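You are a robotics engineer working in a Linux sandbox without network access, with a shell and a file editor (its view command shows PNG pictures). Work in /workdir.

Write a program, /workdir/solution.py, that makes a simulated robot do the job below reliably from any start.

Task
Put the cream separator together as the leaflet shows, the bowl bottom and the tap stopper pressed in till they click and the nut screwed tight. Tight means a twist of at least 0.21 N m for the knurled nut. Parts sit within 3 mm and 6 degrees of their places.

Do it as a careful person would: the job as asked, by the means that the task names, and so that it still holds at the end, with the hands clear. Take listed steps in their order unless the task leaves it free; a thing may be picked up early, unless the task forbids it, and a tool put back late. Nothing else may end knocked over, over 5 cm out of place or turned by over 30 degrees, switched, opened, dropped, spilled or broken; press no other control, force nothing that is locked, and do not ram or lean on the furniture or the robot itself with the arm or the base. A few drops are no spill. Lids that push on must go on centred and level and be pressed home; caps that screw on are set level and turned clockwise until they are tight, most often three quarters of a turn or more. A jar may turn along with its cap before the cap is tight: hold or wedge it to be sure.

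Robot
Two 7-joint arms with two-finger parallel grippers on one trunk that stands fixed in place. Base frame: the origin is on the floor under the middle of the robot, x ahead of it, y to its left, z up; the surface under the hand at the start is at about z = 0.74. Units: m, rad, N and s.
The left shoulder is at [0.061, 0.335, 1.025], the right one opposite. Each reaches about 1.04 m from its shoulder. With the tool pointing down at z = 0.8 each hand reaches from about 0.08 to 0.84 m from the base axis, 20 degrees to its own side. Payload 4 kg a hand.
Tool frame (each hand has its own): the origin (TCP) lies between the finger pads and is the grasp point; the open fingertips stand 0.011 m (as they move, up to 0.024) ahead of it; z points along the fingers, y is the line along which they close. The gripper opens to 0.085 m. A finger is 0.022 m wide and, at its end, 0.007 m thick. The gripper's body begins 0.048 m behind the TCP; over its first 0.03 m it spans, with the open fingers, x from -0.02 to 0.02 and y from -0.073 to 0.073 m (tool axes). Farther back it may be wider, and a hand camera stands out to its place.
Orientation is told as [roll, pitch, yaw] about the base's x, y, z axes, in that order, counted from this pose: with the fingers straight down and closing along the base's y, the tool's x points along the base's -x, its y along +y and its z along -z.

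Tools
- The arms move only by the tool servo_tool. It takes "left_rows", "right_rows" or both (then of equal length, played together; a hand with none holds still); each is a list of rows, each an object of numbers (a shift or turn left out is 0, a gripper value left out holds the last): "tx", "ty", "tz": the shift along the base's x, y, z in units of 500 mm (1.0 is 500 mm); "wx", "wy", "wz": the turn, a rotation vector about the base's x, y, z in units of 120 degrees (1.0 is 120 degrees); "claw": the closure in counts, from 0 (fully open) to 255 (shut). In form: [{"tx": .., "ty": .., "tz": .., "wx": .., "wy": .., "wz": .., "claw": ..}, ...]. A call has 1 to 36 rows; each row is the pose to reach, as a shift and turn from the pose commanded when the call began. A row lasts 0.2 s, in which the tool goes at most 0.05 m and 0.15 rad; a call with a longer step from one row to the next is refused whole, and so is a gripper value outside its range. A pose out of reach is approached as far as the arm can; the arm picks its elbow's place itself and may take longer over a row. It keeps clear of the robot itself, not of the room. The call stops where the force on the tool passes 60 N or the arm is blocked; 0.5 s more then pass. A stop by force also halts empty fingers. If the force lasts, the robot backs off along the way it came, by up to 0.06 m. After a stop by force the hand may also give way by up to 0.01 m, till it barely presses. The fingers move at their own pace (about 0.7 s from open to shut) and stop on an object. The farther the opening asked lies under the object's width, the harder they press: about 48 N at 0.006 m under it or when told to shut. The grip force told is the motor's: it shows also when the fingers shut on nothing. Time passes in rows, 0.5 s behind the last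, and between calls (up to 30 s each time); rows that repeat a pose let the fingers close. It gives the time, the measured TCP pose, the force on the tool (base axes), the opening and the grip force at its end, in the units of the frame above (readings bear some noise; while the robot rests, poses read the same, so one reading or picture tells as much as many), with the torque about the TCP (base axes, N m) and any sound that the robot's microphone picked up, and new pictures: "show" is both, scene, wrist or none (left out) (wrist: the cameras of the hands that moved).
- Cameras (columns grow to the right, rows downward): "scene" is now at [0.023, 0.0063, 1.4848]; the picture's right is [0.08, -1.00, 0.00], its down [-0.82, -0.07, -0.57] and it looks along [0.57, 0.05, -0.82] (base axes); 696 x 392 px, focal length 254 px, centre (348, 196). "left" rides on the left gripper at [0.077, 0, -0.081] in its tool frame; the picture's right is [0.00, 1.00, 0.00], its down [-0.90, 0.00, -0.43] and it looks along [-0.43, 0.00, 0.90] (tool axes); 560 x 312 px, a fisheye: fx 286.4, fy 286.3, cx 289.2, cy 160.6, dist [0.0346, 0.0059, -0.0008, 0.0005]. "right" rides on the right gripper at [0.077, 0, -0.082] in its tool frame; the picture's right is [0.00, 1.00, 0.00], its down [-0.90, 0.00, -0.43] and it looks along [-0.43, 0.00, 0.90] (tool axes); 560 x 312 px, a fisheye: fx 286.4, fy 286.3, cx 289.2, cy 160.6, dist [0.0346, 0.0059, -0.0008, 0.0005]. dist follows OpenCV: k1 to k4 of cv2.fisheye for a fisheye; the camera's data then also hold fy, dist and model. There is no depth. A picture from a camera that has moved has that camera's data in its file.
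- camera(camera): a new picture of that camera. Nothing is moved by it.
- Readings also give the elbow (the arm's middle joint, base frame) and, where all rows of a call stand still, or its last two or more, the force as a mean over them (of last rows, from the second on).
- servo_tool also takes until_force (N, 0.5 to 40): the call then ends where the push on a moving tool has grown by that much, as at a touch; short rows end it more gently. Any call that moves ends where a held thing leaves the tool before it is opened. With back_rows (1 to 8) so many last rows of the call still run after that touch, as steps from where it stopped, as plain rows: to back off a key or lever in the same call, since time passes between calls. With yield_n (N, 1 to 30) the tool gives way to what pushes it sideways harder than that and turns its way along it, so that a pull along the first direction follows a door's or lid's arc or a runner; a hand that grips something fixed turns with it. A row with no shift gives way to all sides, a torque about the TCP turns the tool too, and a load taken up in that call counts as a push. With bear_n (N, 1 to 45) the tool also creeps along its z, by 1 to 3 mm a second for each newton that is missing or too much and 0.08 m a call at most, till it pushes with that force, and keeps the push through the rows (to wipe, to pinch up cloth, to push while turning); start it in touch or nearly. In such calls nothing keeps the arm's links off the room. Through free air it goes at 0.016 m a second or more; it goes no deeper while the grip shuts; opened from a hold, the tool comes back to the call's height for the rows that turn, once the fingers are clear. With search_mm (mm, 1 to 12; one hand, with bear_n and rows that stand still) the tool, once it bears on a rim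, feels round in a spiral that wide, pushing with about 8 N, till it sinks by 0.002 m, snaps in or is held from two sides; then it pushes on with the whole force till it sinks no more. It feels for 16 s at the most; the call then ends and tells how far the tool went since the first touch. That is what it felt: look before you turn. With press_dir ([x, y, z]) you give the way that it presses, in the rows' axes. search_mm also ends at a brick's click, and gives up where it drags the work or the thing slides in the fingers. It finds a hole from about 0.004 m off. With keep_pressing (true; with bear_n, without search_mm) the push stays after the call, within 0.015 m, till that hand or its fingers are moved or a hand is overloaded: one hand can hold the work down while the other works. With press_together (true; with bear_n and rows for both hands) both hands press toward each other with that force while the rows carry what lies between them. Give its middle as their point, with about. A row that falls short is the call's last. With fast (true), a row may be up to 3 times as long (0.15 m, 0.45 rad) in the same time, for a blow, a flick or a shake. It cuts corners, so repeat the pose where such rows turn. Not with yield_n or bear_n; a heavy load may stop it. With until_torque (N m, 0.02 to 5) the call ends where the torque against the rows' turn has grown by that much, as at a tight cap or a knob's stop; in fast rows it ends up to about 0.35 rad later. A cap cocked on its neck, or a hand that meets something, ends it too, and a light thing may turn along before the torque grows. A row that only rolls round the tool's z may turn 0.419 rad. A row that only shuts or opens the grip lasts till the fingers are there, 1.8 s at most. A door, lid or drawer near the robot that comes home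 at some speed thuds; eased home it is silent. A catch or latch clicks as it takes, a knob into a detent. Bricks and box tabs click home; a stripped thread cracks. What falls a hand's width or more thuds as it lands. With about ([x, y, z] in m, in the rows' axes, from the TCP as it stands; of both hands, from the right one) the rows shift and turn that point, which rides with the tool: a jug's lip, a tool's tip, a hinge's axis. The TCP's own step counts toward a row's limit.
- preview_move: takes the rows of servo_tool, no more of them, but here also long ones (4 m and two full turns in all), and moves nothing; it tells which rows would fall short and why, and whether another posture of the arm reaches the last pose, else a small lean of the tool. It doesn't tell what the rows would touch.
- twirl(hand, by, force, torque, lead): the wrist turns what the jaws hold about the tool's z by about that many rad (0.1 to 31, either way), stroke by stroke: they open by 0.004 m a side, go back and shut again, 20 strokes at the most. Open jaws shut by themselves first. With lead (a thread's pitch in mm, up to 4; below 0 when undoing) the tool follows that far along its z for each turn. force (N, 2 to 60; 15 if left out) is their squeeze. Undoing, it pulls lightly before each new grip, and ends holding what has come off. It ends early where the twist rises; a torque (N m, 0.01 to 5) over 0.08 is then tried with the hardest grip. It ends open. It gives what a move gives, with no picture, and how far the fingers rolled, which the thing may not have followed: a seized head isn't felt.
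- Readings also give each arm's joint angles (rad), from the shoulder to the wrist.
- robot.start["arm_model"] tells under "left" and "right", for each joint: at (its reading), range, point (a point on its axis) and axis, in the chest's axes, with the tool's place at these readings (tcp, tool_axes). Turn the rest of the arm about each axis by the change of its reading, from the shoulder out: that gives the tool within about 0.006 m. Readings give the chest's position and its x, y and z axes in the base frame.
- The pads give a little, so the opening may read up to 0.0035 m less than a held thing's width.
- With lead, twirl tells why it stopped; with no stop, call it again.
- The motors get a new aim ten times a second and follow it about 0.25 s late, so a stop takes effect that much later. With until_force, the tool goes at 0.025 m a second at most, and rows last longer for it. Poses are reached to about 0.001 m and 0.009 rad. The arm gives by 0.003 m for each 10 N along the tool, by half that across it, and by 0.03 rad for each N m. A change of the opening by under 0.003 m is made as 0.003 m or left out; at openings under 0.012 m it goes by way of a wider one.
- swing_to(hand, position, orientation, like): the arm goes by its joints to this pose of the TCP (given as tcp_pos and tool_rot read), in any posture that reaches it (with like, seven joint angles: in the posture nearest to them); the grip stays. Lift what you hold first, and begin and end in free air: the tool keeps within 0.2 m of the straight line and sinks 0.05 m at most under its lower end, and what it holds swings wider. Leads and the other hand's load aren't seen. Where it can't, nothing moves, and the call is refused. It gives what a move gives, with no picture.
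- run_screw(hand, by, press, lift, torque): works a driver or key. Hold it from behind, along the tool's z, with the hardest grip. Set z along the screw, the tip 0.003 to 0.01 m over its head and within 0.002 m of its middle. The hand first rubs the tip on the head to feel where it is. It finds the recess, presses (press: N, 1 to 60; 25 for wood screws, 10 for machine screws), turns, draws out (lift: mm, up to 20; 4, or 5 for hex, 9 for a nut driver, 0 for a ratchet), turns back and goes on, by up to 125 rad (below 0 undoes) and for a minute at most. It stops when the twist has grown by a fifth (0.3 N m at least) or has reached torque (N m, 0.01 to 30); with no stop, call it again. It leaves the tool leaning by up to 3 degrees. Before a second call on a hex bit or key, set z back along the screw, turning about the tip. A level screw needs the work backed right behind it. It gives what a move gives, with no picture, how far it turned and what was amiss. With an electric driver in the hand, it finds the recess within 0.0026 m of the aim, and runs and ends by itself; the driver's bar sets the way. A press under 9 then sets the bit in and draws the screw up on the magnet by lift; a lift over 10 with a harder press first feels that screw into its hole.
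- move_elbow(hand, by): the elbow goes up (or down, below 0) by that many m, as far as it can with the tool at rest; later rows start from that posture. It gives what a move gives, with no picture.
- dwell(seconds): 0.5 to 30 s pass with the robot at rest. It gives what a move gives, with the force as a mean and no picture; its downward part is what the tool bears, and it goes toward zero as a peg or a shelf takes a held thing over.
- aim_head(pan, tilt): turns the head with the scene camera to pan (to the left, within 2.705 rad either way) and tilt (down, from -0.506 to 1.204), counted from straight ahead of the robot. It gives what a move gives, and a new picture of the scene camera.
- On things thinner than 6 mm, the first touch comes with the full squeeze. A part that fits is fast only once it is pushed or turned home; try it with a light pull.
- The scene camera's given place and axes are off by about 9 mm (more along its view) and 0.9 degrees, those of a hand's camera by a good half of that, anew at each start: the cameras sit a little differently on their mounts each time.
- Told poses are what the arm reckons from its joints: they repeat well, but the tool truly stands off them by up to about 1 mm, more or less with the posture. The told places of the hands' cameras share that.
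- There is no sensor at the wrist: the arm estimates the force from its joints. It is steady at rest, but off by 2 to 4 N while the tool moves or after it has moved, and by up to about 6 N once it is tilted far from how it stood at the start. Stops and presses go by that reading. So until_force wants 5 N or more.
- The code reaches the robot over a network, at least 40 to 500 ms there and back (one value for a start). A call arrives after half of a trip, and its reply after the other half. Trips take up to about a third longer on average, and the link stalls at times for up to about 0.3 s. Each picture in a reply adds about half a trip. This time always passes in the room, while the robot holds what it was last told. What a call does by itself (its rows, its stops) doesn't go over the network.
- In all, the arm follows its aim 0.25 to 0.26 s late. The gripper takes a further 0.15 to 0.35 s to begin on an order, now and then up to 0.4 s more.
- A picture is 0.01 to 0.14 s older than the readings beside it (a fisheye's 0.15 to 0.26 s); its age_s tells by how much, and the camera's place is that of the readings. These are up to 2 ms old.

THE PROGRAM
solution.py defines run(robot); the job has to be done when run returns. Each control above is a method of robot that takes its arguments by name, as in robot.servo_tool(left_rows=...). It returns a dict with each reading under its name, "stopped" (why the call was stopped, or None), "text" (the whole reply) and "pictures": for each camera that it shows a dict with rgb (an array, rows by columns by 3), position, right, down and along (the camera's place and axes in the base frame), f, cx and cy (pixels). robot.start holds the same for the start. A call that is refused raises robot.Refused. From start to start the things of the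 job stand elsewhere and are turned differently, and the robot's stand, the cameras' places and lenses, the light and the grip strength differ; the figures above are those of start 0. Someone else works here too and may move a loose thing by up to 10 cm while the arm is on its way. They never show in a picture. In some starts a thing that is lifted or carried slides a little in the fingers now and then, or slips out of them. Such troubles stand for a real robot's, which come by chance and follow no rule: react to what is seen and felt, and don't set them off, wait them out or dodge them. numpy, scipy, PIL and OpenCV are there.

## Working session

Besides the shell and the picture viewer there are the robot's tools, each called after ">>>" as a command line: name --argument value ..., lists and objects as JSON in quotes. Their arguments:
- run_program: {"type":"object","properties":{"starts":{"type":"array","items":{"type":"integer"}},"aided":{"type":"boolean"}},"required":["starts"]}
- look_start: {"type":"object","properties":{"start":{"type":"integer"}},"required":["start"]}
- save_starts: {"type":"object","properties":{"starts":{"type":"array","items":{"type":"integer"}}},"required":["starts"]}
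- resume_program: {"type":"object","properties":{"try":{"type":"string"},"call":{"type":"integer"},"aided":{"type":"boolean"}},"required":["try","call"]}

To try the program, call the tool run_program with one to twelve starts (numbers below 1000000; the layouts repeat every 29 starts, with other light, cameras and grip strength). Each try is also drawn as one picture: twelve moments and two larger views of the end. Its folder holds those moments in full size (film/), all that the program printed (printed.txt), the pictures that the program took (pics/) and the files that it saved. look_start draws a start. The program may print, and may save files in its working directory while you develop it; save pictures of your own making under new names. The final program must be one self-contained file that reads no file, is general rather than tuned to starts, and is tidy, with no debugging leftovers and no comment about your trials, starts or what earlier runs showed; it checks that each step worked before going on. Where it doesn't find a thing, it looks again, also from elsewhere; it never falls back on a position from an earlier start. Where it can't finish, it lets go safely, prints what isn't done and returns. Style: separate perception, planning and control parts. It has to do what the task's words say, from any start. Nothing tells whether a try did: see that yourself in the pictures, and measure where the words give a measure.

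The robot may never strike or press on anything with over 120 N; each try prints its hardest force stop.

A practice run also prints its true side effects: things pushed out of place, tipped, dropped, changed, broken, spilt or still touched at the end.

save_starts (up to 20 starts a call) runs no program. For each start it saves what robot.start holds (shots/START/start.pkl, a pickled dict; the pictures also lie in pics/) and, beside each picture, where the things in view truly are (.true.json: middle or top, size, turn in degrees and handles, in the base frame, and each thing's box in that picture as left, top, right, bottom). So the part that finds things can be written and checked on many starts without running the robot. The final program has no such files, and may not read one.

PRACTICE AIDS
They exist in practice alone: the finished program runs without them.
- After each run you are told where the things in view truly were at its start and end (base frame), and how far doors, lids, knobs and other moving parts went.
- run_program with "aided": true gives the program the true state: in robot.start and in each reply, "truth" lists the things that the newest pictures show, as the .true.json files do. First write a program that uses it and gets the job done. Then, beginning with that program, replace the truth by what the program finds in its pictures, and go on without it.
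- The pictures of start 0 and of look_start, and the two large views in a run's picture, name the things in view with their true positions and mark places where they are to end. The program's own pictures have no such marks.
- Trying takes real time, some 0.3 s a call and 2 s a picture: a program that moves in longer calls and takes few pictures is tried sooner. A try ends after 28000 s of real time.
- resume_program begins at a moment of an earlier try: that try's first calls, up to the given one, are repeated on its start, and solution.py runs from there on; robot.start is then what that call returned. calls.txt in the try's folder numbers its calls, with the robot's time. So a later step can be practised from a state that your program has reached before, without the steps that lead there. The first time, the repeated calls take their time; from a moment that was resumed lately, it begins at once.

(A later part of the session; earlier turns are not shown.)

```bash
cd /workdir; cat src/a_geometry.py src/b_shapes.py
```

```text
"""Assembles a hand-cranked cream separator with a two-armed robot.

The file has five parts: geometry and shapes, perception, planning, control, and the job itself.
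Lengths are in metres unless a table says millimetres.
"""
import copy
import itertools
from contextlib import suppress
from dataclasses import dataclass
from functools import cached_property, lru_cache

import cv2
import numpy as np
from scipy.linalg import block_diag
from scipy.spatial.transform import Rotation

MM = 0.001
DEG = np.pi / 180
UP = np.array([0.0, 0.0, 1.0])
HANDS = ("left", "right")


# ======================================================================================
# Geometry
# ======================================================================================

def unit(v):
    v = np.asarray(v, float)
    return v / (np.linalg.norm(v, axis=-1, keepdims=True) + 1e-12)


def turn(rotvec):
    return Rotation.from_rotvec(rotvec).as_matrix()


def rotvec_of(matrix):
    return Rotation.from_matrix(matrix).as_rotvec()


def turn_z(angle):
    c, s = np.cos(angle), np.sin(angle)
    return np.array([[c, -s, 0.0], [s, c, 0.0], [0.0, 0.0, 1.0]])


def turn_y(angle):
    c, s = np.cos(angle), np.sin(angle)
    return np.array([[c, 0.0, s], [0.0, 1.0, 0.0], [-s, 0.0, c]])


def angle_between(a, b):
    return float(np.arctan2(np.linalg.norm(np.cross(a, b)), np.dot(a, b)))


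def swing(a, b):
    """Rotation vector of the shortest turn from direction a to direction b."""
    return unit(np.cross(a, b)) * angle_between(a, b)


def wrap(angle):
    return (angle + np.pi) % (2 * np.pi) - np.pi


def heading(v):
    return float(np.arctan2(v[1], v[0]))


def level(angle):
    return np.array([np.cos(angle), np.sin(angle), 0.0])


class Pose:
    """A rigid placement: rotation R (its columns are the axes) and origin p."""

    __slots__ = ("R", "p")

    def __init__(self, p=(0.0, 0.0, 0.0), R=None):
        self.p = np.array(p, float)
        self.R = np.eye(3) if R is None else np.asarray(R, float)

    def __matmul__(self, other):
        return Pose(self.p + self.R @ other.p, self.R @ other.R)

    def inverse(self):
        return Pose(-self.R.T @ self.p, self.R.T)

    def place(self, points):
        return np.asarray(points, float) @ self.R.T + self.p

    def local(self, points):
        return (np.asarray(points, float) - self.p) @ self.R

    def shifted(self, shift):
        return Pose(self.p + shift, self.R)

    def raised(self, height):
        return self.shifted(height * UP)

    def turned(self, rotation, about):
        return Pose(about + rotation @ (self.p - about), rotation @ self.R)

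    @property
    def axis(self):
        return self.R[:, 2]

    @property
    def tilt(self):
        return angle_between(self.axis, UP)

    @property
    def yaw(self):
        return heading(self.R[:, 0])


class Lathe:
    """A solid of revolution about z.

    The outline runs counter-clockwise in the (r, z) plane, in millimetres. A third number at
    a corner tells how well that crease shows in a picture when it is not part of the contour.
    """

    def __init__(self, colour, outline, frame=None):
        table = np.array([(*corner, 0.0)[:3] for corner in outline], float)
        self.colour = colour
        self.frame = frame or Pose()
        self.start = table[:, :2] * MM
        self.crease = table[:, 2]
        self.step = np.roll(self.start, -1, axis=0) - self.start
        self.length = np.linalg.norm(self.step, axis=1)
        self.normal = np.c_[self.step[:, 1], -self.step[:, 0]] / self.length[:, None]
        self.real = (self.start[:, 0] > 0) | (self.step[:, 0] != 0)

    def distance(self, points):
        """Signed distance from points in the shape's frame to the solid."""
        q = self.frame.local(points)
        dr = np.hypot(q[..., 0], q[..., 1])[..., None] + 1e-9 - self.start[:, 0]
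        dz = q[..., 2:] - self.start[:, 1]
        sr, sz = self.step.T
        along = np.clip((dr * sr + dz * sz) / self.length ** 2, 0, 1)
        gap = np.hypot(dr - along * sr, dz - along * sz)[..., self.real].min(-1)
        crossed = ((dz < 0) != (dz < sz)) & (dr < sr * dz / np.where(sz == 0, 1, sz))
        return np.where(crossed.sum(-1) % 2 == 1, -gap, gap)

    def hides(self, points, eye):
        """Which of the points the solid hides from the eye."""
        p = self.frame.local(points)
        d = self.frame.local(eye) - p
        span = np.linalg.norm(d, axis=1, keepdims=True)
        d /= span
        r0, z0 = self.start[self.real].T
        sr, sz = self.step[self.real].T
        sz = np.where(sz == 0, 2e-5, sz)
        r_at, r_rate = r0 + sr / sz * (p[:, 2:] - z0), sr / sz * d[:, 2:]
        a = (d[:, :2] ** 2).sum(1, keepdims=True) - r_rate ** 2 + 1e-15
        b = (p[:, :2] * d[:, :2]).sum(1, keepdims=True) - r_at * r_rate
        c = (p[:, :2] ** 2).sum(1, keepdims=True) - r_at ** 2
        square = b * b - a * c
        root = np.sqrt(np.maximum(square, 0))
        hidden = np.zeros(len(p), bool)
        for s in ((-b - root) / a, (-b + root) / a):
            share = (p[:, 2:] + s * d[:, 2:] - z0) / sz
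            hidden |= ((square > 0) & (s > MM) & (s < span) & (share >= 0) & (share <= 1)).any(1)
        return hidden

    def edges(self, eye, spacing):
        """Points, tangents and weights along the creases and contours that face the eye."""
        e = self.frame.local(eye)
        corner = np.nonzero(self.start[:, 0] > 0)[0]
        count = np.clip(2 * np.pi * self.start[corner, 0] / spacing, 10, 72).astype(int)
        i = np.repeat(corner, count)
        angle = np.concatenate([(np.arange(n) + 0.37 * k) * 2 * np.pi / n for k, n in enumerate(count)])
        cos, sin = np.cos(angle), np.sin(angle)
        r, z = self.start[i].T
        sight = np.c_[e[0] * cos + e[1] * sin - r, e[2] - z]
        after, before = (sight * self.normal[i]).sum(1) > 0, (sight * self.normal[i - 1]).sum(1) > 0
        weight = np.where(after != before, 1.0, self.crease[i] * after)
        out = unit(self.normal[i] + self.normal[i - 1])
        rows = [np.c_[r * cos, r * sin, z, -sin, cos, 0 * z, out[:, 0] * cos, out[:, 0] * sin, out[:, 1],
                      weight][weight > 0]]
        for k in np.nonzero((self.normal[:, 0] > 0.05) & (self.length > 3 * MM))[0]:
            (r0, z0), (nr, nz), (tr, tz) = self.start[k], self.normal[k], self.step[k] / self.length[k]
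            cosine = (nr * r0 - nz * (e[2] - z0)) / (nr * np.hypot(e[0], e[1]) + 1e-12)
            if abs(cosine) < 0.98:
                n = int(np.clip(self.length[k] / spacing, 1, 24))
                r, z = (self.start[k] + self.step[k] * (np.arange(n)[:, None] + 0.5) / n).T
                for side in (-1, 1):
                    c, s, _ = level(heading(e) + side * np.arccos(cosine))
                    rest = np.tile([tr * c, tr * s, tz, nr * c, nr * s, nz, 1.0], (n, 1))
                    rows.append(np.c_[r * c, r * s, z, rest])
        rows = np.vstack(rows)
        R = self.frame.R
        return self.frame.place(rows[:, :3]), rows[:, 3:6] @ R.T, rows[:, 6:9] @ R.T, rows[:, 9]

    def surface(self, spacing):
        """Points spread over the surface, with their normals."""
        rows = []
        for k in np.nonzero(self.real)[0]:
            rings = max(1, round(self.length[k] / spacing))
            for j in range(rings):
                r, z = self.start[k] + self.step[k] * (j + 0.5) / rings
                n = max(3, round(2 * np.pi * r / spacing * min(1.0, self.length[k] / spacing)))
                angle = (np.arange(n) + 0.37 * (j + k)) * 2 * np.pi / n
                cos, sin, (nr, nz) = np.cos(angle), np.sin(angle), self.normal[k]
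                rows.append(np.c_[r * cos, r * sin, np.full(n, z), nr * cos, nr * sin, np.full(n, nz)])
        rows = np.vstack(rows)
        return self.frame.place(rows[:, :3]), rows[:, 3:] @ self.frame.R.T

    def corners(self, spacing):
        """Points around every circle of the outline."""
        rings = []
        for r, z in self.start:
            angle = np.linspace(0, 2 * np.pi, max(8, round(2 * np.pi * r / spacing)), endpoint=False)
            rings.append(np.c_[r * np.cos(angle), r * np.sin(angle), np.full(len(angle), z)])
        return self.frame.place(np.vstack(rings))


class Box:
    """A box between two opposite corners, given in millimetres."""

    def __init__(self, colour, low, high, frame=None, crease=0.0):
        low, high = np.array(low) * MM, np.array(high) * MM
        self.colour, self.crease = colour, crease
        self.half = np.abs(high - low) / 2
        self.frame = (frame or Pose()) @ Pose((low + high) / 2)

    def distance(self, points):
        q = np.abs(self.frame.local(points)) - self.half
        return np.linalg.norm(np.maximum(q, 0), axis=-1) + np.minimum(q.max(-1), 0)

    def hides(self, points, eye):
        p = self.frame.local(points)
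        d = self.frame.local(eye) - p + 1e-12
        a, b = (-self.half - p) / d, (self.half - p) / d
        enter, leave = np.minimum(a, b).max(1), np.maximum(a, b).min(1)
        return (enter < leave) & (leave * np.linalg.norm(d, axis=1) > MM) & (enter < 1)

    def edges(self, eye, spacing):
        e, axes, rows = self.frame.local(eye), np.eye(3), [np.zeros((0, 10))]
        for k, si, sj in itertools.product(range(3), (-1, 1), (-1, 1)):
            i, j = (k + 1) % 3, (k + 2) % 3
            facing = int(si * e[i] > self.half[i]) + int(sj * e[j] > self.half[j])
            weight = (0.0, 1.0, self.crease)[facing]
            if weight:
                n = int(np.clip(2 * self.half[k] / spacing, 1, 40))
                out = si * axes[i] + sj * axes[j]
                points = (out + axes[k] * ((2 * np.arange(n)[:, None] + 1) / n - 1)) * self.half
                rows.append(np.c_[points, np.tile([*axes[k], *unit(out), weight], (n, 1))])
        rows = np.vstack(rows)
        R = self.frame.R
        return self.frame.place(rows[:, :3]), rows[:, 3:6] @ R.T, rows[:, 6:9] @ R.T, rows[:, 9]

    def surface(self, spacing):
        counts = np.maximum(1, np.round(2 * self.half / spacing)).astype(int)
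        ticks = [(2 * np.arange(n) + 1) / n - 1 for n in counts]
        points, normals = [], []
        for k, side in itertools.product(range(3), (-1, 1)):
            grid = np.array(list(itertools.product(*[[side] if i == k else ticks[i] for i in range(3)])))
            points.append(grid * self.half)
            normals.append(np.tile(side * np.eye(3)[k], (len(grid), 1)))
        return self.frame.place(np.vstack(points)), np.vstack(normals) @ self.frame.R.T

    def corners(self, spacing):
        """Points along the twelve edges."""
        ticks = [np.linspace(-1, 1, max(2, int(np.ceil(2 * h / spacing)) + 1)) for h in self.half]
        grid = np.array(list(itertools.product(*ticks)))
        return self.frame.place(grid[(np.abs(grid) == 1).sum(1) >= 2] * self.half)


class Shape:
    """The union of solids. Those in `plain` take up room but are not matched in pictures."""

    def __init__(self, solids, plain=(), symmetric=True):
        self.seen, self.solids, self.symmetric = list(solids), [*solids, *plain], symmetric
        rough = np.vstack([s.corners(5 * MM) for s in self.solids])
        self.low, self.high = rough.min(0), rough.max(0)
        self.centre = (self.low + self.high) / 2
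        self.radius = np.linalg.norm(rough - self.centre, axis=1).max()
        self.hull = np.vstack([s.corners(np.clip(self.radius / 12, 3 * MM, 12 * MM)) for s in self.solids])
        self.spacing = float(np.clip(self.radius / 12, 2 * MM, 12 * MM))
        skins = [s.surface(1.5 * self.spacing) for s in self.seen]
        self.skin = np.vstack([points for points, _ in skins])
        self.skin_normal = np.vstack([normals for _, normals in skins])
        self.skin_colour = np.concatenate([[s.colour] * len(points) for s, (points, _) in zip(self.seen, skins)])

    @cached_property
    def body(self):
        """The shape without what sticks out from it sideways."""
        return self if self.symmetric else Shape(self.seen[:1])

    @cached_property
    def pipe(self):
        """What sticks out from the shape sideways."""
        return Shape(self.seen[1:])

    @cached_property
    def whole(self):
        """The shape with all of its solids matched in pictures."""
        return self if len(self.seen) == len(self.solids) else Shape(self.solids)

    @cached_property
    def dense(self):
        """Points all over the surface, at most 2 mm apart."""
        return np.vstack([points for s in self.solids for points in (s.surface(2 * MM)[0], s.corners(2 * MM))])

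    def distance(self, points):
        return np.min([s.distance(points) for s in self.solids], axis=0)

    def hides(self, points, eye):
        return np.any([s.hides(points, eye) for s in self.solids], axis=0)

    def edges(self, eye, spacing=None):
        """Visible edge points with their tangents, outward directions, weights and colours."""
        parts = [s.edges(eye, spacing or self.spacing) for s in self.seen]
        colour = np.concatenate([np.full(len(part[0]), s.colour) for s, part in zip(self.seen, parts)])
        points, tangents, out, weight = (np.concatenate(column) for column in zip(*parts))
        keep = ~self.hides(points + 0.2 * MM * out, eye)
        return points[keep], tangents[keep], out[keep], weight[keep], colour[keep]

    def visible_skin(self, eye, most=120):
        facing = np.nonzero((unit(eye - self.skin) * self.skin_normal).sum(1) > 0.3)[0]
        facing = facing[::len(facing) // most + 1]
        facing = facing[~self.hides(self.skin[facing] + 0.3 * MM * self.skin_normal[facing], eye)]
        return self.skin[facing], self.skin_colour[facing]


@dataclass(eq=False)
class Thing:
    """A shape at a place."""

    name: str
    shape: Shape
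    pose: Pose
    score: float = 0.0

    @property
    def centre(self):
        return self.pose.place(self.shape.centre)

    def at(self, pose):
        return Thing(self.name, self.shape, pose)

    def distance(self, points):
        return self.shape.distance(self.pose.local(points))

    def hides(self, points, eye):
        to_centre, rays = self.centre - eye, unit(points - eye)
        near = np.linalg.norm(np.cross(rays, to_centre), axis=1) < self.shape.radius
        hidden = np.zeros(len(points), bool)
        if near.any():
            hidden[near] = self.shape.hides(self.pose.local(points[near]), self.pose.local(eye))
        return hidden


def hidden_by(things, points, eye):
    return np.any([np.zeros(len(points), bool), *(thing.hides(points, eye) for thing in things)], axis=0)


# ======================================================================================
# Shapes of the parts, the fixtures and the gripper (millimetres)
# ======================================================================================

TEAL, WOOD, RED, ORANGE, YELLOW, BRASS, BLUE, WHITE, STEEL, BLACK, DARK = range(11)


def rod(colour, radius, start, end):
    start, end = np.array(start, float), np.array(end, float)
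    length = np.linalg.norm(end - start)
    return Lathe(colour, [(0, 0), (radius, 0), (radius, length), (0, length)],
                 Pose(start * MM, turn(swing(UP, end - start))))


DISC_PEGS = list(itertools.product((-132, -44), (90, 0, -90)))
NECKED_PEG = (44, 0)

SHAPES = {
    "bowl bottom": Shape([
        Lathe(STEEL, [(0, 11), (5.3, 11), (5.3, 1.9), (7.2, 0, .5), (37, 0, .6), (37, 10, .6), (30.2, 10),
                      (30.2, 12, .3), (28.5, 14, .6), (6.3, 14), (6.3, 75, .5), (6.6, 75.2), (6.6, 87.5),
                      (4.8, 90, .6), (0, 90)])]),
    "rubber ring": Shape([Lathe(RED, [(30.7, 0), (36.1, 0), (35.9, 5.4), (30.6, 5.6)])]),
    "milk distributor": Shape([
        Lathe(BRASS, [(7.2, 2), (9.3, 0), (27, 0), (27, 1.4), (14, 16.8, .3), (10.4, 16.8), (10.4, 48, .6),
                      (9, 50), (7.1, 50, .8)])]),
    "cone disc": Shape([
        Lathe(STEEL, [(11, 15.4), (13.5, 14.8), (27.4, 0), (28, 1.7), (14.6, 16.5, .8), (10.9, 16.7, .8)])]),
    "necked disc": Shape([
        Lathe(BLUE, [(10.7, 15.8), (13.5, 14.6), (27.2, 0), (28, 1.3), (14.3, 15.7), (14.4, 28.2, .3),
                     (10.9, 28.6, .6)])]),
    "bowl hood": Shape([
        Lathe(STEEL, [(7, 59), (16, 57), (16, 47), (32, 29), (32, 0, .5), (35.9, 0, .5), (36, 30.7, .6),
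                      (19.4, 48.1, .4), (19.6, 61.5, .8), (7, 61.5, 1)])]),
    "knurled nut": Shape([Lathe(BRASS, [(6.9, 2), (8.6, 0, 1), (15.7, 0, .6), (16.1, 13, .6), (6.9, 13, 1)])]),
    "skim milk spout": Shape([
        Lathe(WHITE, [(27.7, 63.8), (51, 36), (50.6, 0), (54, 0), (54, 6), (58.5, 6.2), (58.8, 67.9, .3),
                      (54.9, 67.4, .4), (55.5, 37), (27.6, 67, .3)]),
        rod(WHITE, 8, (57, 0, 46), (127.3, 0, 36))], symmetric=False),
    "cream spout": Shape([
        Lathe(YELLOW, [(23.2, 20), (51, 8), (51, 0), (54, 0), (54, 6), (58.3, 6), (58.7, 35.7, .3), (55, 35, .4),
                       (55, 10), (22.5, 23, .3)]),
        rod(YELLOW, 8, (57, 0, 20), (117, 0, 12))], symmetric=False),
    "float chamber": Shape([
        Lathe(STEEL, [(3.6, 7), (51, 7), (50.5, 0), (54, 0), (54, 6), (58, 6), (58.8, 39.8, .5), (56.2, 38.5, .6),
                      (55.4, 26, .4), (28.5, 14.4, .4), (27.2, 10.7, .3), (3.4, 11, 1)])]),
    "milk float": Shape([
        Lathe(ORANGE, [(0, 0), (23, 0), (24.8, 3), (25, 10.6), (22.4, 14.2, .2), (6.6, 15), (6, 24.2, .3),
                       (0, 24.2)])]),
    "milk tank": Shape([
        Lathe(STEEL, [(0, 4), (51, 4), (50.5, 0), (54, 0), (54, 6), (57.2, 6), (84.2, 38.6, .4), (87.6, 92.6, .6),
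                      (86.2, 92.5, .6), (83, 39.2, .4), (57, 8.4, .4), (0, 8.4)]),
        Lathe(BRASS, [(6.8, 8.4), (12.4, 8.4, .6), (12.6, 25.6, .5), (7.9, 26.4, .5), (6.8, 24)])]),
    "tap stopper": Shape([
        Lathe(WHITE, [(0, 0.4), (4.4, 0.4), (5.9, 3), (6, 88.3), (0, 88.3)]),
        Lathe(DARK, [(0, 88.3), (12.6, 88.3), (12.6, 104), (0, 104)])]),
    "base": Shape([
        Lathe(RED, [(0, 10), (59, 10), (46.2, 29.6), (45.8, 64.8), (60.4, 79), (61, 97.4, .3), (55.2, 95.9, .6),
                    (55, 89.5, .2), (0, 89.5)]),
        Box(RED, (-74.1, -69, 2), (74.1, 69, 9.2))],
        plain=[rod(RED, 18, (40, 0, 58), (76, 0, 58)), rod(STEEL, 7, (76, 0, 58), (89, 0, 58)),
               rod(STEEL, 5, (83, 0, 58), (83, 48, 78)), rod(WOOD, 10, (88, 48, 78), (135, 48, 78)),
               rod(STEEL, 5, (0, 0, 88), (0, 0, 100))], symmetric=False),
    "board": Shape(
        [Box(WOOD, (-171.8, -129.3, 0.8), (171.8, 129.3, 10))],
        plain=[Lathe(WOOD, [(7, 10), (16, 10), (16, 40), (7, 40)], Pose((0.132, -0.09, 0))),
               Box(WOOD, (5, -79, 10), (83, -71, 20)), Box(WOOD, (5, -109, 10), (83, -101, 20)),
               *(rod(WOOD, 9, (x, y, 10), (x, y, 36)) for x, y in (*DISC_PEGS, NECKED_PEG))], symmetric=False),
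    "leaflet": Shape(
        [Box(WHITE, (0, -214, 0), (4, 214, 315), Pose(R=turn_y(29 * DEG)))],
        plain=[Box(WHITE, (x, -214, 0), (200, 214, 1.7 * x)) for x in (20, 50, 90, 150)], symmetric=False),
}

PAD_LENGTH = 37.5 * MM
MAX_GAP = 85 * MM


def fingertip(gap):
    """How far the fingertips stand ahead of the TCP at an opening; they swing on 56.7 mm links."""
    return np.sqrt(56.7 ** 2 - (37 - (MAX_GAP - gap) / MM / 2) ** 2) * MM - 32.3 * MM


def finger_pads(gap):
    half, tip = gap / 2 / MM, fingertip(gap) / MM
    return [Box(BLACK, (-11, side * (half + 0.2), tip - PAD_LENGTH / MM), (11, side * (half + 6.6), tip), crease=0.7)
            for side in (-1, 1)]


def finger_links(gap):
    """The backs of the fingers and the links that carry them."""
    half, tip = gap / 2 / MM, fingertip(gap) / MM
    solids = []
    for side in (-1, 1):
        solids.append(Box(BLACK, (-9.5, side * (half + 6), tip - 40), (9.5, side * (half + 14), tip - 6)))
        for width, start, end in ((19.5, (half + 7, tip - 45), (12.7, -81)),
                                  (15, (half + 7, tip - 43), (half + 26, tip - 50)),
                                  (15, (half + 26, tip - 50), (63 + half / 14, tip - 97))):
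            start, end = (np.array([0, side * y, z]) for y, z in (start, end))
            frame = Pose(start * MM, turn(swing(UP, end - start)))
            solids.append(Box(BLACK, (-width, -6, -5), (width, 6, np.linalg.norm(end - start) + 5), frame))
    return solids


HAND_BODY = [
    Box(BLACK, (-16, -26, -100), (16, 26, -48)),
    Box(BLACK, (-20, -42, -100), (20, 42, -66)),
    rod(BLACK, 39, (0, 0, -150), (0, 0, -98)),
    Box(BLACK, (-56, -19, -124), (-27, 19, -81)),
    Box(BLACK, (63, -16, -118), (101, 16, -81)),
    Box(WHITE, (35, -46, -165), (86, 46, -123)),
    rod(WHITE, 48, (0, 0, -350), (0, 0, -150)),
]
```

```bash
cd /workdir; cat src/c_camera.py
```

```text
# ======================================================================================
# Perception: pictures, and fitting shapes to the edges in them
# ======================================================================================

COLOUR_WINDOWS = {  # hue in degrees, saturation, value
    TEAL: ((148, 205), (0.14, 2), (0.12, 2)),
    WOOD: ((26, 64), (0.2, 0.64), (0.3, 2)),
    RED: ((-20, 17), (0.2, 2), (0.14, 2)),
    ORANGE: ((17, 38), (0.38, 2), (0.35, 2)),
    YELLOW: ((39, 60), (0.35, 2), (0.25, 2)),
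    BRASS: ((35, 80), (0.25, 2), (0.12, 2)),
    BLUE: ((208, 245), (0.3, 2), (0.2, 2)),
    WHITE: ((-99, 399), (-1, 0.25), (0.42, 2)),
    STEEL: ((-99, 399), (-1, 0.22), (0.2, 2)),
    BLACK: ((-99, 399), (-1, 2), (-1, 0.27)),
    DARK: ((-99, 399), (-1, 0.35), (-1, 0.46)),
}
DIRECTIONS = 8


class View:
    """One picture of a hand camera, with the tool's pose, the camera's mount on the tool and its colour gains."""

    def __init__(self, picture, tool, mount, gap, gains):
        self.rgb = np.ascontiguousarray(picture["rgb"]).astype(np.float32)
        self.focal = np.array([picture["f"], picture.get("fy", picture["f"])])
        self.middle = np.array([picture["cx"], picture["cy"]])
        self.distortion = np.array(picture["dist"], float)
        self.size = np.array(self.rgb.shape[1::-1])
        self.tool, self.mount, self.gap, self.gains = tool, mount, gap, gains

    @property
    def camera(self):
        return self.tool @ self.mount

    def _bend(self, angle):
        k, square = self.distortion, angle * angle
        return 1 + square * (k[0] + square * (k[1] + square * (k[2] + square * k[3])))

    def project(self, points):
        q = self.camera.local(points)
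        off_axis = np.hypot(q[..., 0], q[..., 1]) + 1e-12
        angle = np.minimum(np.arctan2(off_axis, q[..., 2]), 1.6)
        return self.middle + self.focal * q[..., :2] * (angle * self._bend(angle) / off_axis)[..., None]

    def slopes(self, points):
        """Pixels of the points, and how they change with each world coordinate (n x 2 x 3)."""
        pixels = self.project(points[:, None] + 1e-5 * np.vstack([np.zeros(3), np.eye(3)]))
        return pixels[:, 0], (pixels[:, 1:] - pixels[:, :1]).transpose(0, 2, 1) / 1e-5

    def rays(self, pixels):
        q = (np.asarray(pixels, float) - self.middle) / self.focal
        bent = np.linalg.norm(q, axis=-1, keepdims=True) + 1e-12
        angle = bent
        for _ in range(6):
            angle = bent / self._bend(angle)
        return np.concatenate([q / bent * np.sin(angle), np.cos(angle)], -1) @ self.camera.R.T

    def at_height(self, pixels, height):
        eye, rays = self.camera.p, self.rays(pixels)
        return eye + rays * ((height - eye[2]) / np.minimum(rays[..., 2:], -1e-3))

    @cached_property
    def open_mask(self):
        """Pixels that the hand's own fingers do not cover."""
        mask = np.ones(self.size[::-1], np.uint8)
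        for solid in finger_pads(self.gap) + finger_links(self.gap):
            outline = cv2.convexHull(self.project(self.tool.place(solid.corners(0.02))).astype(np.float32))
            cv2.fillConvexPoly(mask, np.round(outline).astype(np.int32), 0)
        return cv2.erode(mask, np.ones((7, 7), np.uint8), borderValue=0) > 0

    @cached_property
    def colours(self):
        """How well each pixel fits each colour, from 0 to 1 (colours x rows x columns)."""
        balanced = self.rgb / 255 * self.gains ** np.clip((250 - self.rgb) / 60, 0, 1)
        hue, saturation, value = cv2.split(cv2.cvtColor(cv2.GaussianBlur(balanced, (0, 0), 0.6), cv2.COLOR_RGB2HSV))
        channels, soft = (np.where(hue > 300, hue - 360, hue), saturation, value), (8, 0.1, 0.12)
        return np.array([np.prod([np.clip(np.minimum(c - low, high - c) / width + 0.5, 0, 1)
                                  for c, (low, high), width in zip(channels, COLOUR_WINDOWS[colour], soft)], axis=0)
                         for colour in range(len(COLOUR_WINDOWS))], np.float16)

    @cached_property
    def edge_maps(self):
        """How near each pixel is to an edge of each direction, from 0 to 1."""
        smooth = cv2.GaussianBlur(self.rgb, (0, 0), 0.7)
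        gx, gy = (cv2.Sobel(smooth, cv2.CV_32F, *order, scale=1 / 8) for order in ((1, 0), (0, 1)))
        cos, sin = (gx * gx - gy * gy).sum(2), 2 * (gx * gy).sum(2)
        energy = np.hypot(cos, sin) + 1e-6
        strength = energy / (energy + 0.6 * (smooth.mean(2) + 30))
        maps = []
        for angle in np.arange(DIRECTIONS) * 2 * np.pi / DIRECTIONS:
            agreement = np.clip((cos * np.cos(angle) + sin * np.sin(angle)) / energy * 1.6 - 0.6, 0, 1)
            maps.append(cv2.GaussianBlur(cv2.dilate((strength * agreement).astype(np.float32), None), (0, 0), 0.8))
        return np.array(maps, np.float16)

    def masked(self, hidden):
        """The same view with some more pixels counted as covered."""
        view = copy.copy(self)
        view.colours, view.edge_maps, view.open_mask = self.colours, self.edge_maps, self.open_mask & ~hidden
        return view

    def index(self, pixels):
        """Row and column of the nearest pixels; what lies outside goes to the border."""
        column, row = np.moveaxis(np.clip(np.round(pixels), 0, self.size - 1).astype(np.intp), -1, 0)
        return row, column

    def shows(self, pixels):
        return self.open_mask[self.index(pixels)]

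    def sample(self, pixels):
        pixels = pixels.astype(np.float32)
        return cv2.remap(self.rgb, pixels[..., 0], pixels[..., 1], cv2.INTER_LINEAR, borderMode=cv2.BORDER_REPLICATE)


@dataclass
class Matches:
    """Edge points of a shape, each with the way to the picture's nearest edge."""

    points: np.ndarray
    slope: np.ndarray
    miss: np.ndarray
    strength: np.ndarray
    weight: np.ndarray

    def rows(self, about):
        """How the miss shrinks with a shift and a turn of the shape."""
        return np.c_[self.slope, np.cross(self.points - about, self.slope)]

    def trust(self, reach):
        return self.weight * self.strength / (1 + (self.miss / max(0.6, reach / 3)) ** 2)


def match_edges(view, thing, reach, others=(), by_colour=False, behind_fingers=True):
    """Looks across each visible edge of the thing, up to `reach` pixels, for an edge in the picture.

    By colour, only a step from the thing's own colour to another counts: coarse, but hard to mistake.
    """
    eye, pose = view.camera.p, thing.pose
    points, tangents, out, weight, colour = thing.shape.edges(pose.local(eye))
    points, tangents, out = pose.place(points), tangents @ pose.R.T, out @ pose.R.T
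    pixels, slopes = view.slopes(points)
    keep = view.shows(pixels) if behind_fingers else np.all((pixels > 3) & (pixels < view.size - 4), axis=1)
    if by_colour:
        keep &= weight == 1
    keep &= ~hidden_by(others, points, eye)
    if not keep.any():
        return Matches(np.zeros((0, 3)), np.zeros((0, 3)), *np.zeros((3, 0)))
    points, pixels, slopes, weight = points[keep], pixels[keep], slopes[keep], weight[keep]
    along = np.einsum("nij,nj->ni", slopes, tangents[keep])
    weight = weight * np.clip(np.linalg.norm(along, axis=1) * thing.shape.spacing / 3, 0, 1)
    along = unit(along)
    across = np.c_[along[:, 1], -along[:, 0]]
    across *= np.where(np.einsum("ni,nij,nj->n", across, slopes, out[keep]) < 0, -1, 1)[:, None]
    offsets = np.arange(-reach - 1, reach + 1.01, 0.5)
    line = pixels[:, None] + offsets[:, None] * across[:, None]
    if by_colour:
        inside, outside = (sum(view.colours[(colour[keep, None], *view.index(line + k * side * across[:, None]))]
                               .astype(np.float32) for k in (0.7, 1.7, 2.7)) / 3 for side in (-1, 1))
        contrast = 40 * np.maximum(inside - outside, 0)[:, 1:-1] ** 2
    else:
        profile = sum(view.sample(line + k * along[:, None]) for k in (-1.2, 0, 1.2)) / 3
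        brightness = profile.mean((1, 2))[:, None]
        contrast = np.linalg.norm(profile[:, 2:] - profile[:, :-2], axis=2) * np.sqrt(130 / (brightness + 30))
    left, middle, right = contrast[:, :-2], contrast[:, 1:-1], contrast[:, 2:]
    offsets = offsets[2:-2]
    strength = middle ** 2 / (middle ** 2 + 14 ** 2)
    merit = (middle >= left) * (middle >= right) * strength * middle ** 0.3 * np.exp(-(offsets / reach) ** 2)
    row, best = np.arange(len(points)), merit.argmax(1)
    left, middle, right = left[row, best], middle[row, best], right[row, best]
    miss = offsets[best] + 0.25 * np.clip((right - left) / (2 * middle - left - right + 1e-6), -1, 1)
    return Matches(points, np.einsum("ni,nij->nj", across, slopes), miss,
                   strength[row, best] * (merit[row, best] > 0), weight)


def stiffness(shift, twist, axes=np.eye(3), pivot=np.zeros(3)):
    """Information matrix of a pose that is known to these deviations along and about the axes.

    The shift is that of a pivot, which is given from the shape's centre.
    """
    matrix, lever = np.zeros((6, 6)), np.eye(6)
    for block, deviation in ((slice(0, 3), shift), (slice(3, 6), twist)):
        matrix[block, block] = axes @ np.diag(np.broadcast_to(deviation, 3) ** -2.0) @ axes.T
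    lever[:3, 3:] = np.cross(pivot, np.eye(3))
    return lever.T @ matrix @ lever


def nudged(pose, step, about):
    return pose.turned(turn(step[3:]), about).shifted(step[:3])


def offset_of(pose, reference, point):
    """The shift (of a point of the shape) and the turn that lead from the reference to the pose."""
    return np.r_[pose.place(point) - reference.place(point), rotvec_of(pose.R @ reference.R.T)]


EDGE_NOISE = 1.5
SIZE_DOUBT = 0.008
MIRRORING = {"bowl bottom": 0.85}  # how clearly the edges of a polished part show, compared with those of the others


def fit(thing, views, prior, reaches=(6, 4, 3, 2, 2), others=(), anchor=None, by_colour=False):
    """Moves the thing so that its edges lie on those in the views, held back by the prior.

    Its size is left in some doubt, so that a slightly wrong outline does not tell the distance.
    """
    anchor, centre = anchor or thing.pose, thing.shape.centre
    thing = thing.at(thing.pose)
    for reach in reaches:
        about = thing.centre
        matrix = block_diag(prior, SIZE_DOUBT ** -2)
        vector = np.r_[-prior @ offset_of(thing.pose, anchor, centre), 0]
        for view in views:
            matches = match_edges(view, thing, reach, others, by_colour)
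            rows = np.c_[matches.rows(about), (matches.slope * (matches.points - about)).sum(1)]
            trust = matches.trust(reach) / EDGE_NOISE ** 2
            matrix += rows.T @ (rows * trust[:, None])
            vector += rows.T @ (trust * matches.miss)
        thing.pose = nudged(thing.pose, np.linalg.solve(matrix, vector)[:6], about)
    return thing


def edge_support(thing, views, others=()):
    """How many of the thing's edge points the views bear out, and how many are visible."""
    found = total = 0.0
    for view in views:
        matches = match_edges(view, thing, 2.5, others)
        found += (matches.weight * matches.strength * np.exp(-(matches.miss / 1.5) ** 2)).sum()
        total += matches.weight.sum()
    return found / MIRRORING.get(thing.name, 1), total


def calibrate(mount, views, things, priors, finger_views, reaches=(24, 16, 12, 9, 7, 5, 5, 3, 2, 2, 2)):
    """Adjusts a camera's mount, in place, along with the things that its views show.

    The fingers tie the camera to the tool; things seen from several sides do the rest.
    """
    anchors, told = [thing.pose for thing in things], Pose(mount.p, mount.R)
    blocks = [slice(6 * k, 6 * k + 6) for k in range(1 + len(things) + len(views))]
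    wobble = np.zeros((len(views), 6))
    for reach in reaches:
        matrix, vector = np.zeros((blocks[-1].stop,) * 2), np.zeros(blocks[-1].stop)

        def hold(block, information, offset):
            matrix[block, block] += information
            vector[block] -= information @ offset

        def mount_rows(view, matches):
            return -matches.rows(view.camera.p) @ np.kron(np.eye(2), view.tool.R)

        def add(rows, matches, scale=1.0):
            trust = scale * matches.trust(reach) / EDGE_NOISE ** 2
            matrix[:] += rows.T @ (rows * trust[:, None])
            vector[:] += rows.T @ (trust * matches.miss)

        hold(blocks[0], stiffness(5 * MM, 0.01), offset_of(mount, told, np.zeros(3)))
        for block, thing, prior, anchor in zip(blocks[1:], things, priors, anchors):
            hold(block, prior, offset_of(thing.pose, anchor, thing.shape.centre))
        for view in finger_views:
            fingers = Thing("fingers", Shape(finger_pads(view.gap), plain=finger_links(view.gap)), view.tool)
            fingers.shape.spacing = 1.5 * MM
            matches = match_edges(view, fingers, reach, by_colour=reach > 4, behind_fingers=False)
            rows = np.zeros((len(matches.miss), len(vector)))
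            rows[:, blocks[0]] = mount_rows(view, matches)
            add(rows, matches, 0.15 / len(finger_views))
        for k, view in enumerate(views):
            own = blocks[1 + len(things) + k]
            hold(own, stiffness(0.3 * MM, 0.001), wobble[k])
            told_tool, view.tool = view.tool, nudged(view.tool, wobble[k], view.tool.p)
            for block, thing in zip(blocks[1:], things):
                matches = match_edges(view, thing, reach, [t for t in things if t is not thing], reach > 4)
                rows = np.zeros((len(matches.miss), len(vector)))
                rows[:, blocks[0]] = mount_rows(view, matches)
                rows[:, block] = matches.rows(thing.centre)
                rows[:, own] = -matches.rows(view.tool.p)
                add(rows, matches)
            view.tool = told_tool
        step = np.linalg.solve(matrix, vector).reshape(-1, 6)
        moved = nudged(mount, step[0], mount.p)
        mount.p, mount.R = moved.p, moved.R
        for thing, change in zip(things, step[1:]):
            thing.pose = nudged(thing.pose, change, thing.centre)
        wobble += step[1 + len(things):]
        for view in (*views, *finger_views):
            vars(view).pop("open_mask", None)
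    return wobble
```

```bash
cd /workdir; cat src/d_search.py
```

```text
# ======================================================================================
# Perception: finding things on the table
# ======================================================================================

TABLE = 0.74
CELL = 3 * MM
GRID = np.stack(np.mgrid[0.2:1.15:CELL, -0.8:0.8:CELL], -1)
MARGIN = 40
TABLE_TINT = np.array([0.72, 1.0, 0.99])

STENCILS = {  # colour, height, weight, and a patch's middle and half sizes (mm)
    "base": [(RED, 96, 2.0, (0, 0, 43, 43)), (RED, 96, -1.0, (0, 0, 80, 80)), (STEEL, 96, 0.5, (0, 0, 6, 6)),
             (WOOD, 78, 0.5, (111, 48, 22, 7)), (WOOD, 78, -0.5, (111, 48, 35, 30)),
             *((RED, 10, 0.15, (x, y, 9, 9)) for x in (-62, 62) for y in (-57, 57))],
    "board": [(WOOD, 10, 2.0, (0, 0, 172, 130)), (TEAL, 10, -3.0, (0, 0, 172, 130)), (TEAL, 10, 3.0, (0, 0, 195, 153)),
              (BLUE, 30, 0.1, (*NECKED_PEG, 18, 18))],
    "leaflet": [(WHITE, 0, 1.0, (40, 0, 40, 210)), (TEAL, 0, -1.0, (20, 0, 20, 210)), (TEAL, 0, 0.7, (-15, 0, 15, 210)),
                (TEAL, 0, 0.2, (10, 230, 20, 15)), (TEAL, 0, 0.2, (10, -230, 20, 15))],
}


def cell_of(points):
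    """Row and column of the map under the points."""
    return tuple(np.clip(np.round((points[:, :2] - GRID[0, 0]) / CELL).astype(int), 0, np.array(GRID.shape[:2]) - 1).T)


def near_cells(point, radius):
    return np.linalg.norm(GRID - point[:2], axis=2) < radius


def plan_view(views, layers, height, unseen=0.0):
    """A map of the table from above: each view's layer, taken to lie at a height over the table."""
    points = np.dstack([GRID, np.full(GRID.shape[:2], TABLE + height)])
    total, weight = np.zeros((2, *GRID.shape[:2]), np.float32)
    for view, layer in zip(views, layers):
        index = view.index(view.project(points))
        share = view.open_mask[index] * unit(view.camera.p - points)[..., 2] ** 6
        total += share * layer[index]
        weight += share
    return (total + 1e-3 * unseen) / (weight + 1e-3)


def colour_gains(views):
    """Gains for red, green and blue that undo a camera's colour cast, judged by the middle of the table."""
    cells = GRID[near_cells(np.array([0.7, 0.0]), 0.45)][::7]
    points = np.c_[cells, np.full(len(cells), TABLE)]
    rgb = np.vstack([cv2.blur(view.rgb, (5, 5))[view.index(pixels[view.shows(pixels)])]
                     for view in views for pixels in [view.project(points)]]) + 1
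    return (TABLE_TINT / np.median((rgb / rgb[:, 1:2])[rgb[:, 1] > rgb[:, 0]], axis=0)) ** 0.9


def find_fixture(name, views, yaws):
    """Lays the fixture's stencil over maps of the colours, and returns it where it fits best."""
    maps = {key: plan_view(views, [view.colours[key[0]] for view in views], key[1] * MM)[::2, ::2]
            for key in {entry[:2] for entry in STENCILS[name]}}
    size = int(np.ceil((np.linalg.norm(SHAPES[name].hull[:, :2], axis=1).max() + 0.04) / (2 * CELL)))
    offsets = np.stack(np.mgrid[-size:size + 1, -size:size + 1], -1) * 2 * CELL / MM
    best = Thing(name, SHAPES[name], Pose(), -np.inf)
    for yaw in yaws:
        local, kernels = offsets @ turn_z(yaw)[:2, :2], dict.fromkeys(maps, 0)
        for colour, height, weight, patch in STENCILS[name]:
            inside = np.clip((patch[2:] - np.abs(local - patch[:2])).min(-1) / 6 + 0.5, 0, 1)
            kernels[colour, height] += weight * inside / inside.sum()
        score = sum(cv2.filter2D(maps[key], -1, kernels[key], borderType=cv2.BORDER_CONSTANT) for key in maps)
        if score.max() > best.score:
            best.pose = Pose([*GRID[::2, ::2].reshape(-1, 2)[score.argmax()], TABLE], turn_z(yaw))
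            best.score = float(score.max())
    return best


def table_top(views):
    """Which cells of the map lie on the table."""
    teal = plan_view(views, [view.colours[TEAL] for view in views], 0.0) > 0.6
    teal = cv2.morphologyEx(teal.astype(np.uint8), cv2.MORPH_OPEN, np.ones((5, 5), np.uint8))
    _, labels, stats, _ = cv2.connectedComponentsWithStats(cv2.dilate(teal, np.ones((15, 15), np.uint8)))
    cells = cv2.findNonZero(teal * (labels == 1 + stats[1:, cv2.CC_STAT_AREA].argmax()))
    return cv2.dilate(cv2.fillConvexPoly(np.zeros_like(teal), cv2.convexHull(cells), 1), None) > 0


def outline(view, pose, solid):
    pixels = view.project(pose.place(solid.corners(15 * MM)))
    return np.round(cv2.convexHull(pixels.astype(np.float32))).astype(np.int32)


def unexplained(view, known):
    """The view without the known things, and how much each pixel looks like a part on the table or board."""
    covered, board = np.zeros((2, *view.size[::-1]), np.uint8)
    for thing in known:
        for solid in thing.shape.solids:
            slab = thing.name == "board" and solid in thing.shape.seen
            cv2.fillConvexPoly(board if slab else covered, outline(view, thing.pose, solid), 1)
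    ground = np.maximum(view.colours[TEAL], view.colours[WOOD] * cv2.dilate(board, None, iterations=2))
    busy = np.sort(view.edge_maps[::2], axis=0)[-2:].mean(0) * (cv2.morphologyEx(
        board, cv2.MORPH_GRADIENT, None, iterations=4) == 0)
    hidden = cv2.dilate(covered | ~view.open_mask, None, iterations=2) > 0
    return view.masked(hidden), np.maximum(1 - ground, np.clip(3 * busy - 0.6, 0, 1))


def without_edges(view, known):
    """The view without the edges of the known things."""
    eye, told = view.camera.p, np.zeros(view.size[::-1], np.uint8)
    for thing in known:
        points, tangents, *_ = thing.shape.whole.edges(thing.pose.local(eye), 3 * MM)
        points, along = thing.pose.place(points), tangents @ thing.pose.R.T * max(2 * MM, thing.shape.radius / 25)
        seen = ~hidden_by([other for other in known if other is not thing], points, eye)
        strokes = view.project(np.stack([points - along, points + along], 1)[seen])
        cv2.polylines(told, list(np.round(strokes).astype(np.int32)), False, 1, 3)
    return view.masked(told > 0)


def colour_support(thing, views, others=()):
    """The share of the thing's visible skin that has its colour in the views."""
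    found = total = 0.0
    for view in views:
        points, colour = thing.shape.visible_skin(thing.pose.local(view.camera.p))
        points = thing.pose.place(points)
        pixels = view.project(points)
        seen = view.shows(pixels) & ~hidden_by(others, points, view.camera.p)
        found += view.colours[(colour, *view.index(pixels))][seen].sum(dtype=float)
        total += seen.sum()
    return found / (total + 2)


def merit(edges, colour):
    return edges * (0.4 + 0.6 * np.minimum(colour / 0.5, 1))


def rate_places(shape, R, places, views):
    """How well the shape, turned by R, fits the views with its centre at each of some nearby places."""
    sums, middle = np.zeros((4, len(places))), places.mean(0)
    pose = Pose(middle - R @ shape.centre, R)
    for view in views:
        eye = pose.local(view.camera.p)
        points, tangents, _, weight, _ = shape.edges(eye, 2.5 * shape.spacing)
        skin, colour = shape.visible_skin(eye, 24)
        points, skin = pose.place(points), pose.place(skin)
        along = view.project(points + MM * tangents @ R.T) - view.project(points)
        direction = np.round(np.arctan2(-along[:, 0], along[:, 1]) / np.pi * DIRECTIONS).astype(int) % DIRECTIONS
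        for k, (spots, layers, layer, share) in enumerate(((points, view.edge_maps, direction, weight),
                                                           (skin, view.colours, colour, 1.0))):
            index = view.index(view.project(spots + (places - middle)[:, None]))
            seen = view.open_mask[index] * share
            sums[2 * k] += (layers[(layer, *index)] * seen).sum(1)
            sums[2 * k + 1] += seen.sum(1) + 0.2 * np.sum(share * np.ones(len(spots)))
    return merit(sums[0] / (sums[1] + 1e-9), sums[2] / (sums[3] + 1e-9))


def orientations(shape, tilts):
    for tilt in tilts:
        count = max(1, round(2 * np.pi * min(shape.radius, 0.07) * np.sin(tilt * DEG) / (7 * MM)))
        for yaw in np.arange(count) * 2 * np.pi / count:
            yield turn_z(yaw) @ turn_y(tilt * DEG)


def best_views(views, point, radius, count):
    """The numbers of the views that show most of the surroundings of a point, and from steeply above."""
    around = point + 0.7 * radius * np.array([level(angle) for angle in range(6)])
    worth = [(view.shows(view.project(around)).mean() + 1e-3) * unit(view.camera.p - point)[2] ** 3
             / np.linalg.norm(view.camera.p - point) for view in views]
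    return [k for k in np.argsort(worth)[::-1][:count] if worth[k] >= 0.15 * max(worth)]


def judge(thing, views, others):
    """Scores the thing by how well the views bear it out."""
    found, total = edge_support(thing, views, others)
    thing.score = float(merit(found / (total + 5), colour_support(thing, views, others)))
    return thing


def clashes(thing, others, depth=9 * MM):
    near = [o for o in others if np.linalg.norm(o.centre - thing.centre) < o.shape.radius + thing.shape.radius]
    hull = thing.pose.place(thing.shape.hull)
    return hull[:, 2].min() < TABLE - depth or any(other.distance(hull).min() < -depth for other in near)


def underside(shape, R):
    """The cells that the turned shape covers, counted from its centre, and how far it reaches down in each."""
    points = (shape.dense - shape.centre) @ R.T
    points = points[np.argsort(points[:, 2])]
    cells = np.round(points[:, :2] * 0.9 / CELL).astype(int)
    _, lowest = np.unique(cells @ (1000, 1), return_index=True)
    return cells[lowest], -points[lowest, 2]


class OpenGround:
    """Where a part may lie on the table or the board: wherever the views show something unexplained."""

    def __init__(self, views, known, region):
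        self.views, odd = zip(*(unexplained(view, known) for view in views))
        clutter = cv2.GaussianBlur(plan_view(self.views, odd, 12 * MM, unseen=0.4), (0, 0), 1)
        clutter = cv2.morphologyEx(clutter, cv2.MORPH_OPEN, None)
        self.region, self.clutter = region, np.pad(clutter, MARGIN)
        self.clearance = cv2.distanceTransform((clutter < 0.6).astype(np.uint8), cv2.DIST_L2, 3) * CELL

    def places(self, shape, R):
        cells = np.argwhere(self.region & (self.clearance < 0.7 * shape.radius))
        footprint, depth = underside(shape, R)
        spots = cells[:, None] + footprint[::len(footprint) // 60 + 1] + MARGIN
        seeds = GRID[tuple(cells[self.clutter[spots[..., 0], spots[..., 1]].mean(1) > 0.6].T)]
        return np.vstack([np.c_[seeds, np.full(len(seeds), TABLE + floor + depth.max())] for floor in (0, 10 * MM)])


class Ledges:
    """Where a part may lie on, in or half under the known things. A small one does not stay high on a peg or rod."""

    def __init__(self, views, known, region):
        self.views = [without_edges(view, known) for view in views]
        tops = np.full((2, *GRID.shape[:2]), TABLE)
        for thing in [thing for thing in known if thing.name != "leaflet"]:
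            for top, shape in zip(tops, (thing.shape, thing.shape.body)):
                points = thing.pose.place(shape.dense)
                np.maximum.at(top, cell_of(points), points[:, 2])
        cells = np.argwhere(region & (cv2.dilate((tops[0] > TABLE).astype(np.uint8), None, iterations=3) > 0))
        self.cells = cells[cells.sum(1) % 2 == 0]
        self.tops = [np.pad(top, MARGIN, constant_values=TABLE) for top in tops]

    def places(self, shape, R):
        footprint, depth = underside(shape, R)
        some = slice(None, None, len(footprint) // 400 + 1)
        spots = self.cells[:, None] + footprint[some] + MARGIN
        resting, on_bodies = ((top[spots[..., 0], spots[..., 1]] + depth[some]).max(1) for top in self.tops)
        seeds, low, small = GRID[tuple(self.cells.T)], TABLE + 10 * MM + depth.max(), shape.radius < 0.04
        perched, beneath = small & (resting > on_bodies + 0.017), small & (resting > low + 0.035)
        return np.vstack([np.c_[seeds, resting][~perched], np.c_[seeds, np.full(len(seeds), low)][beneath]])


def pipe_score(thing, views, others):
    return judge(Thing(thing.name, thing.shape.pipe, thing.pose), views, [*others, thing]).score


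def with_pipe(thing, views, others):
    """The thing, turned about its own axis to where the views show its pipe."""
    poses = [thing.pose @ Pose(R=turn_z(angle)) for angle in np.arange(0, 360, 6) * DEG]
    poses.sort(key=lambda pose: -colour_support(Thing(thing.name, thing.shape.pipe, pose), views, others))
    fits = [fit(thing.at(pose), views, stiffness(3 * MM, 0.06), others=others) for pose in poses[:6]]
    return max(fits, key=lambda found: pipe_score(found, views, others))


def best_apart(finds, count=3):
    """The best few finds, no two of them in the same place."""
    best = []
    for found in sorted(finds, key=lambda found: -found.score):
        if all(np.linalg.norm(found.centre - other.centre) > 0.03 for other in best):
            best.append(found)
    return best[:count]


def search(name, views, known, ground, tilts, is_new):
    """The best candidates for a loose part, tried in the given tilts at the places that the ground allows."""
    shape, hits, finds, tried = SHAPES[name].body, [], [], []
    for R in orientations(shape, tilts):
        places = ground.places(shape, R)
        while len(places):
            in_tile = (np.abs(places - places[0] - (0.04, 0, 0)) < (0.06, 0.06, 0.05)).all(1)
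            tile, places = places[in_tile], places[~in_tile]
            near = [ground.views[k] for k in best_views(ground.views, tile.mean(0), shape.radius, 3)]
            rating = rate_places(shape, R, tile, near)
            hits.append((rating.max(), Pose(tile[rating.argmax()] - R @ shape.centre, R)))
    for _, pose in sorted(hits, key=lambda hit: -hit[0]):
        thing = Thing(name, shape, pose)
        twins = [other for other in tried if np.linalg.norm(thing.centre - other.centre) < 0.03]
        if len(tried) < 16 and len(twins) < 8 and sum(
                angle_between(pose.axis, twin.pose.axis) < 30 * DEG for twin in twins) < 3:
            tried.append(thing)
            chosen = best_views(ground.views, thing.centre, shape.radius, 4)
            near = [views[k] for k in chosen]
            thing = fit(thing, near, stiffness(6 * MM, 0.15), others=known)
            if is_new(thing) and not clashes(thing, known):
                fresh = judge(thing, [ground.views[k] for k in chosen], known).score
                judge(thing, near, known).score = min(thing.score, 1.25 * fresh)
                finds.append(thing)
    finds = [Thing(name, SHAPES[name], thing.pose, thing.score) for thing in best_apart(finds)]
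    for thing in finds if shape is not SHAPES[name] else ():
        near = [views[k] for k in best_views(ground.views, thing.pose.place(shape.centre), shape.radius, 4)]
        thing.pose = with_pipe(thing, near, known).pose
    return finds
```

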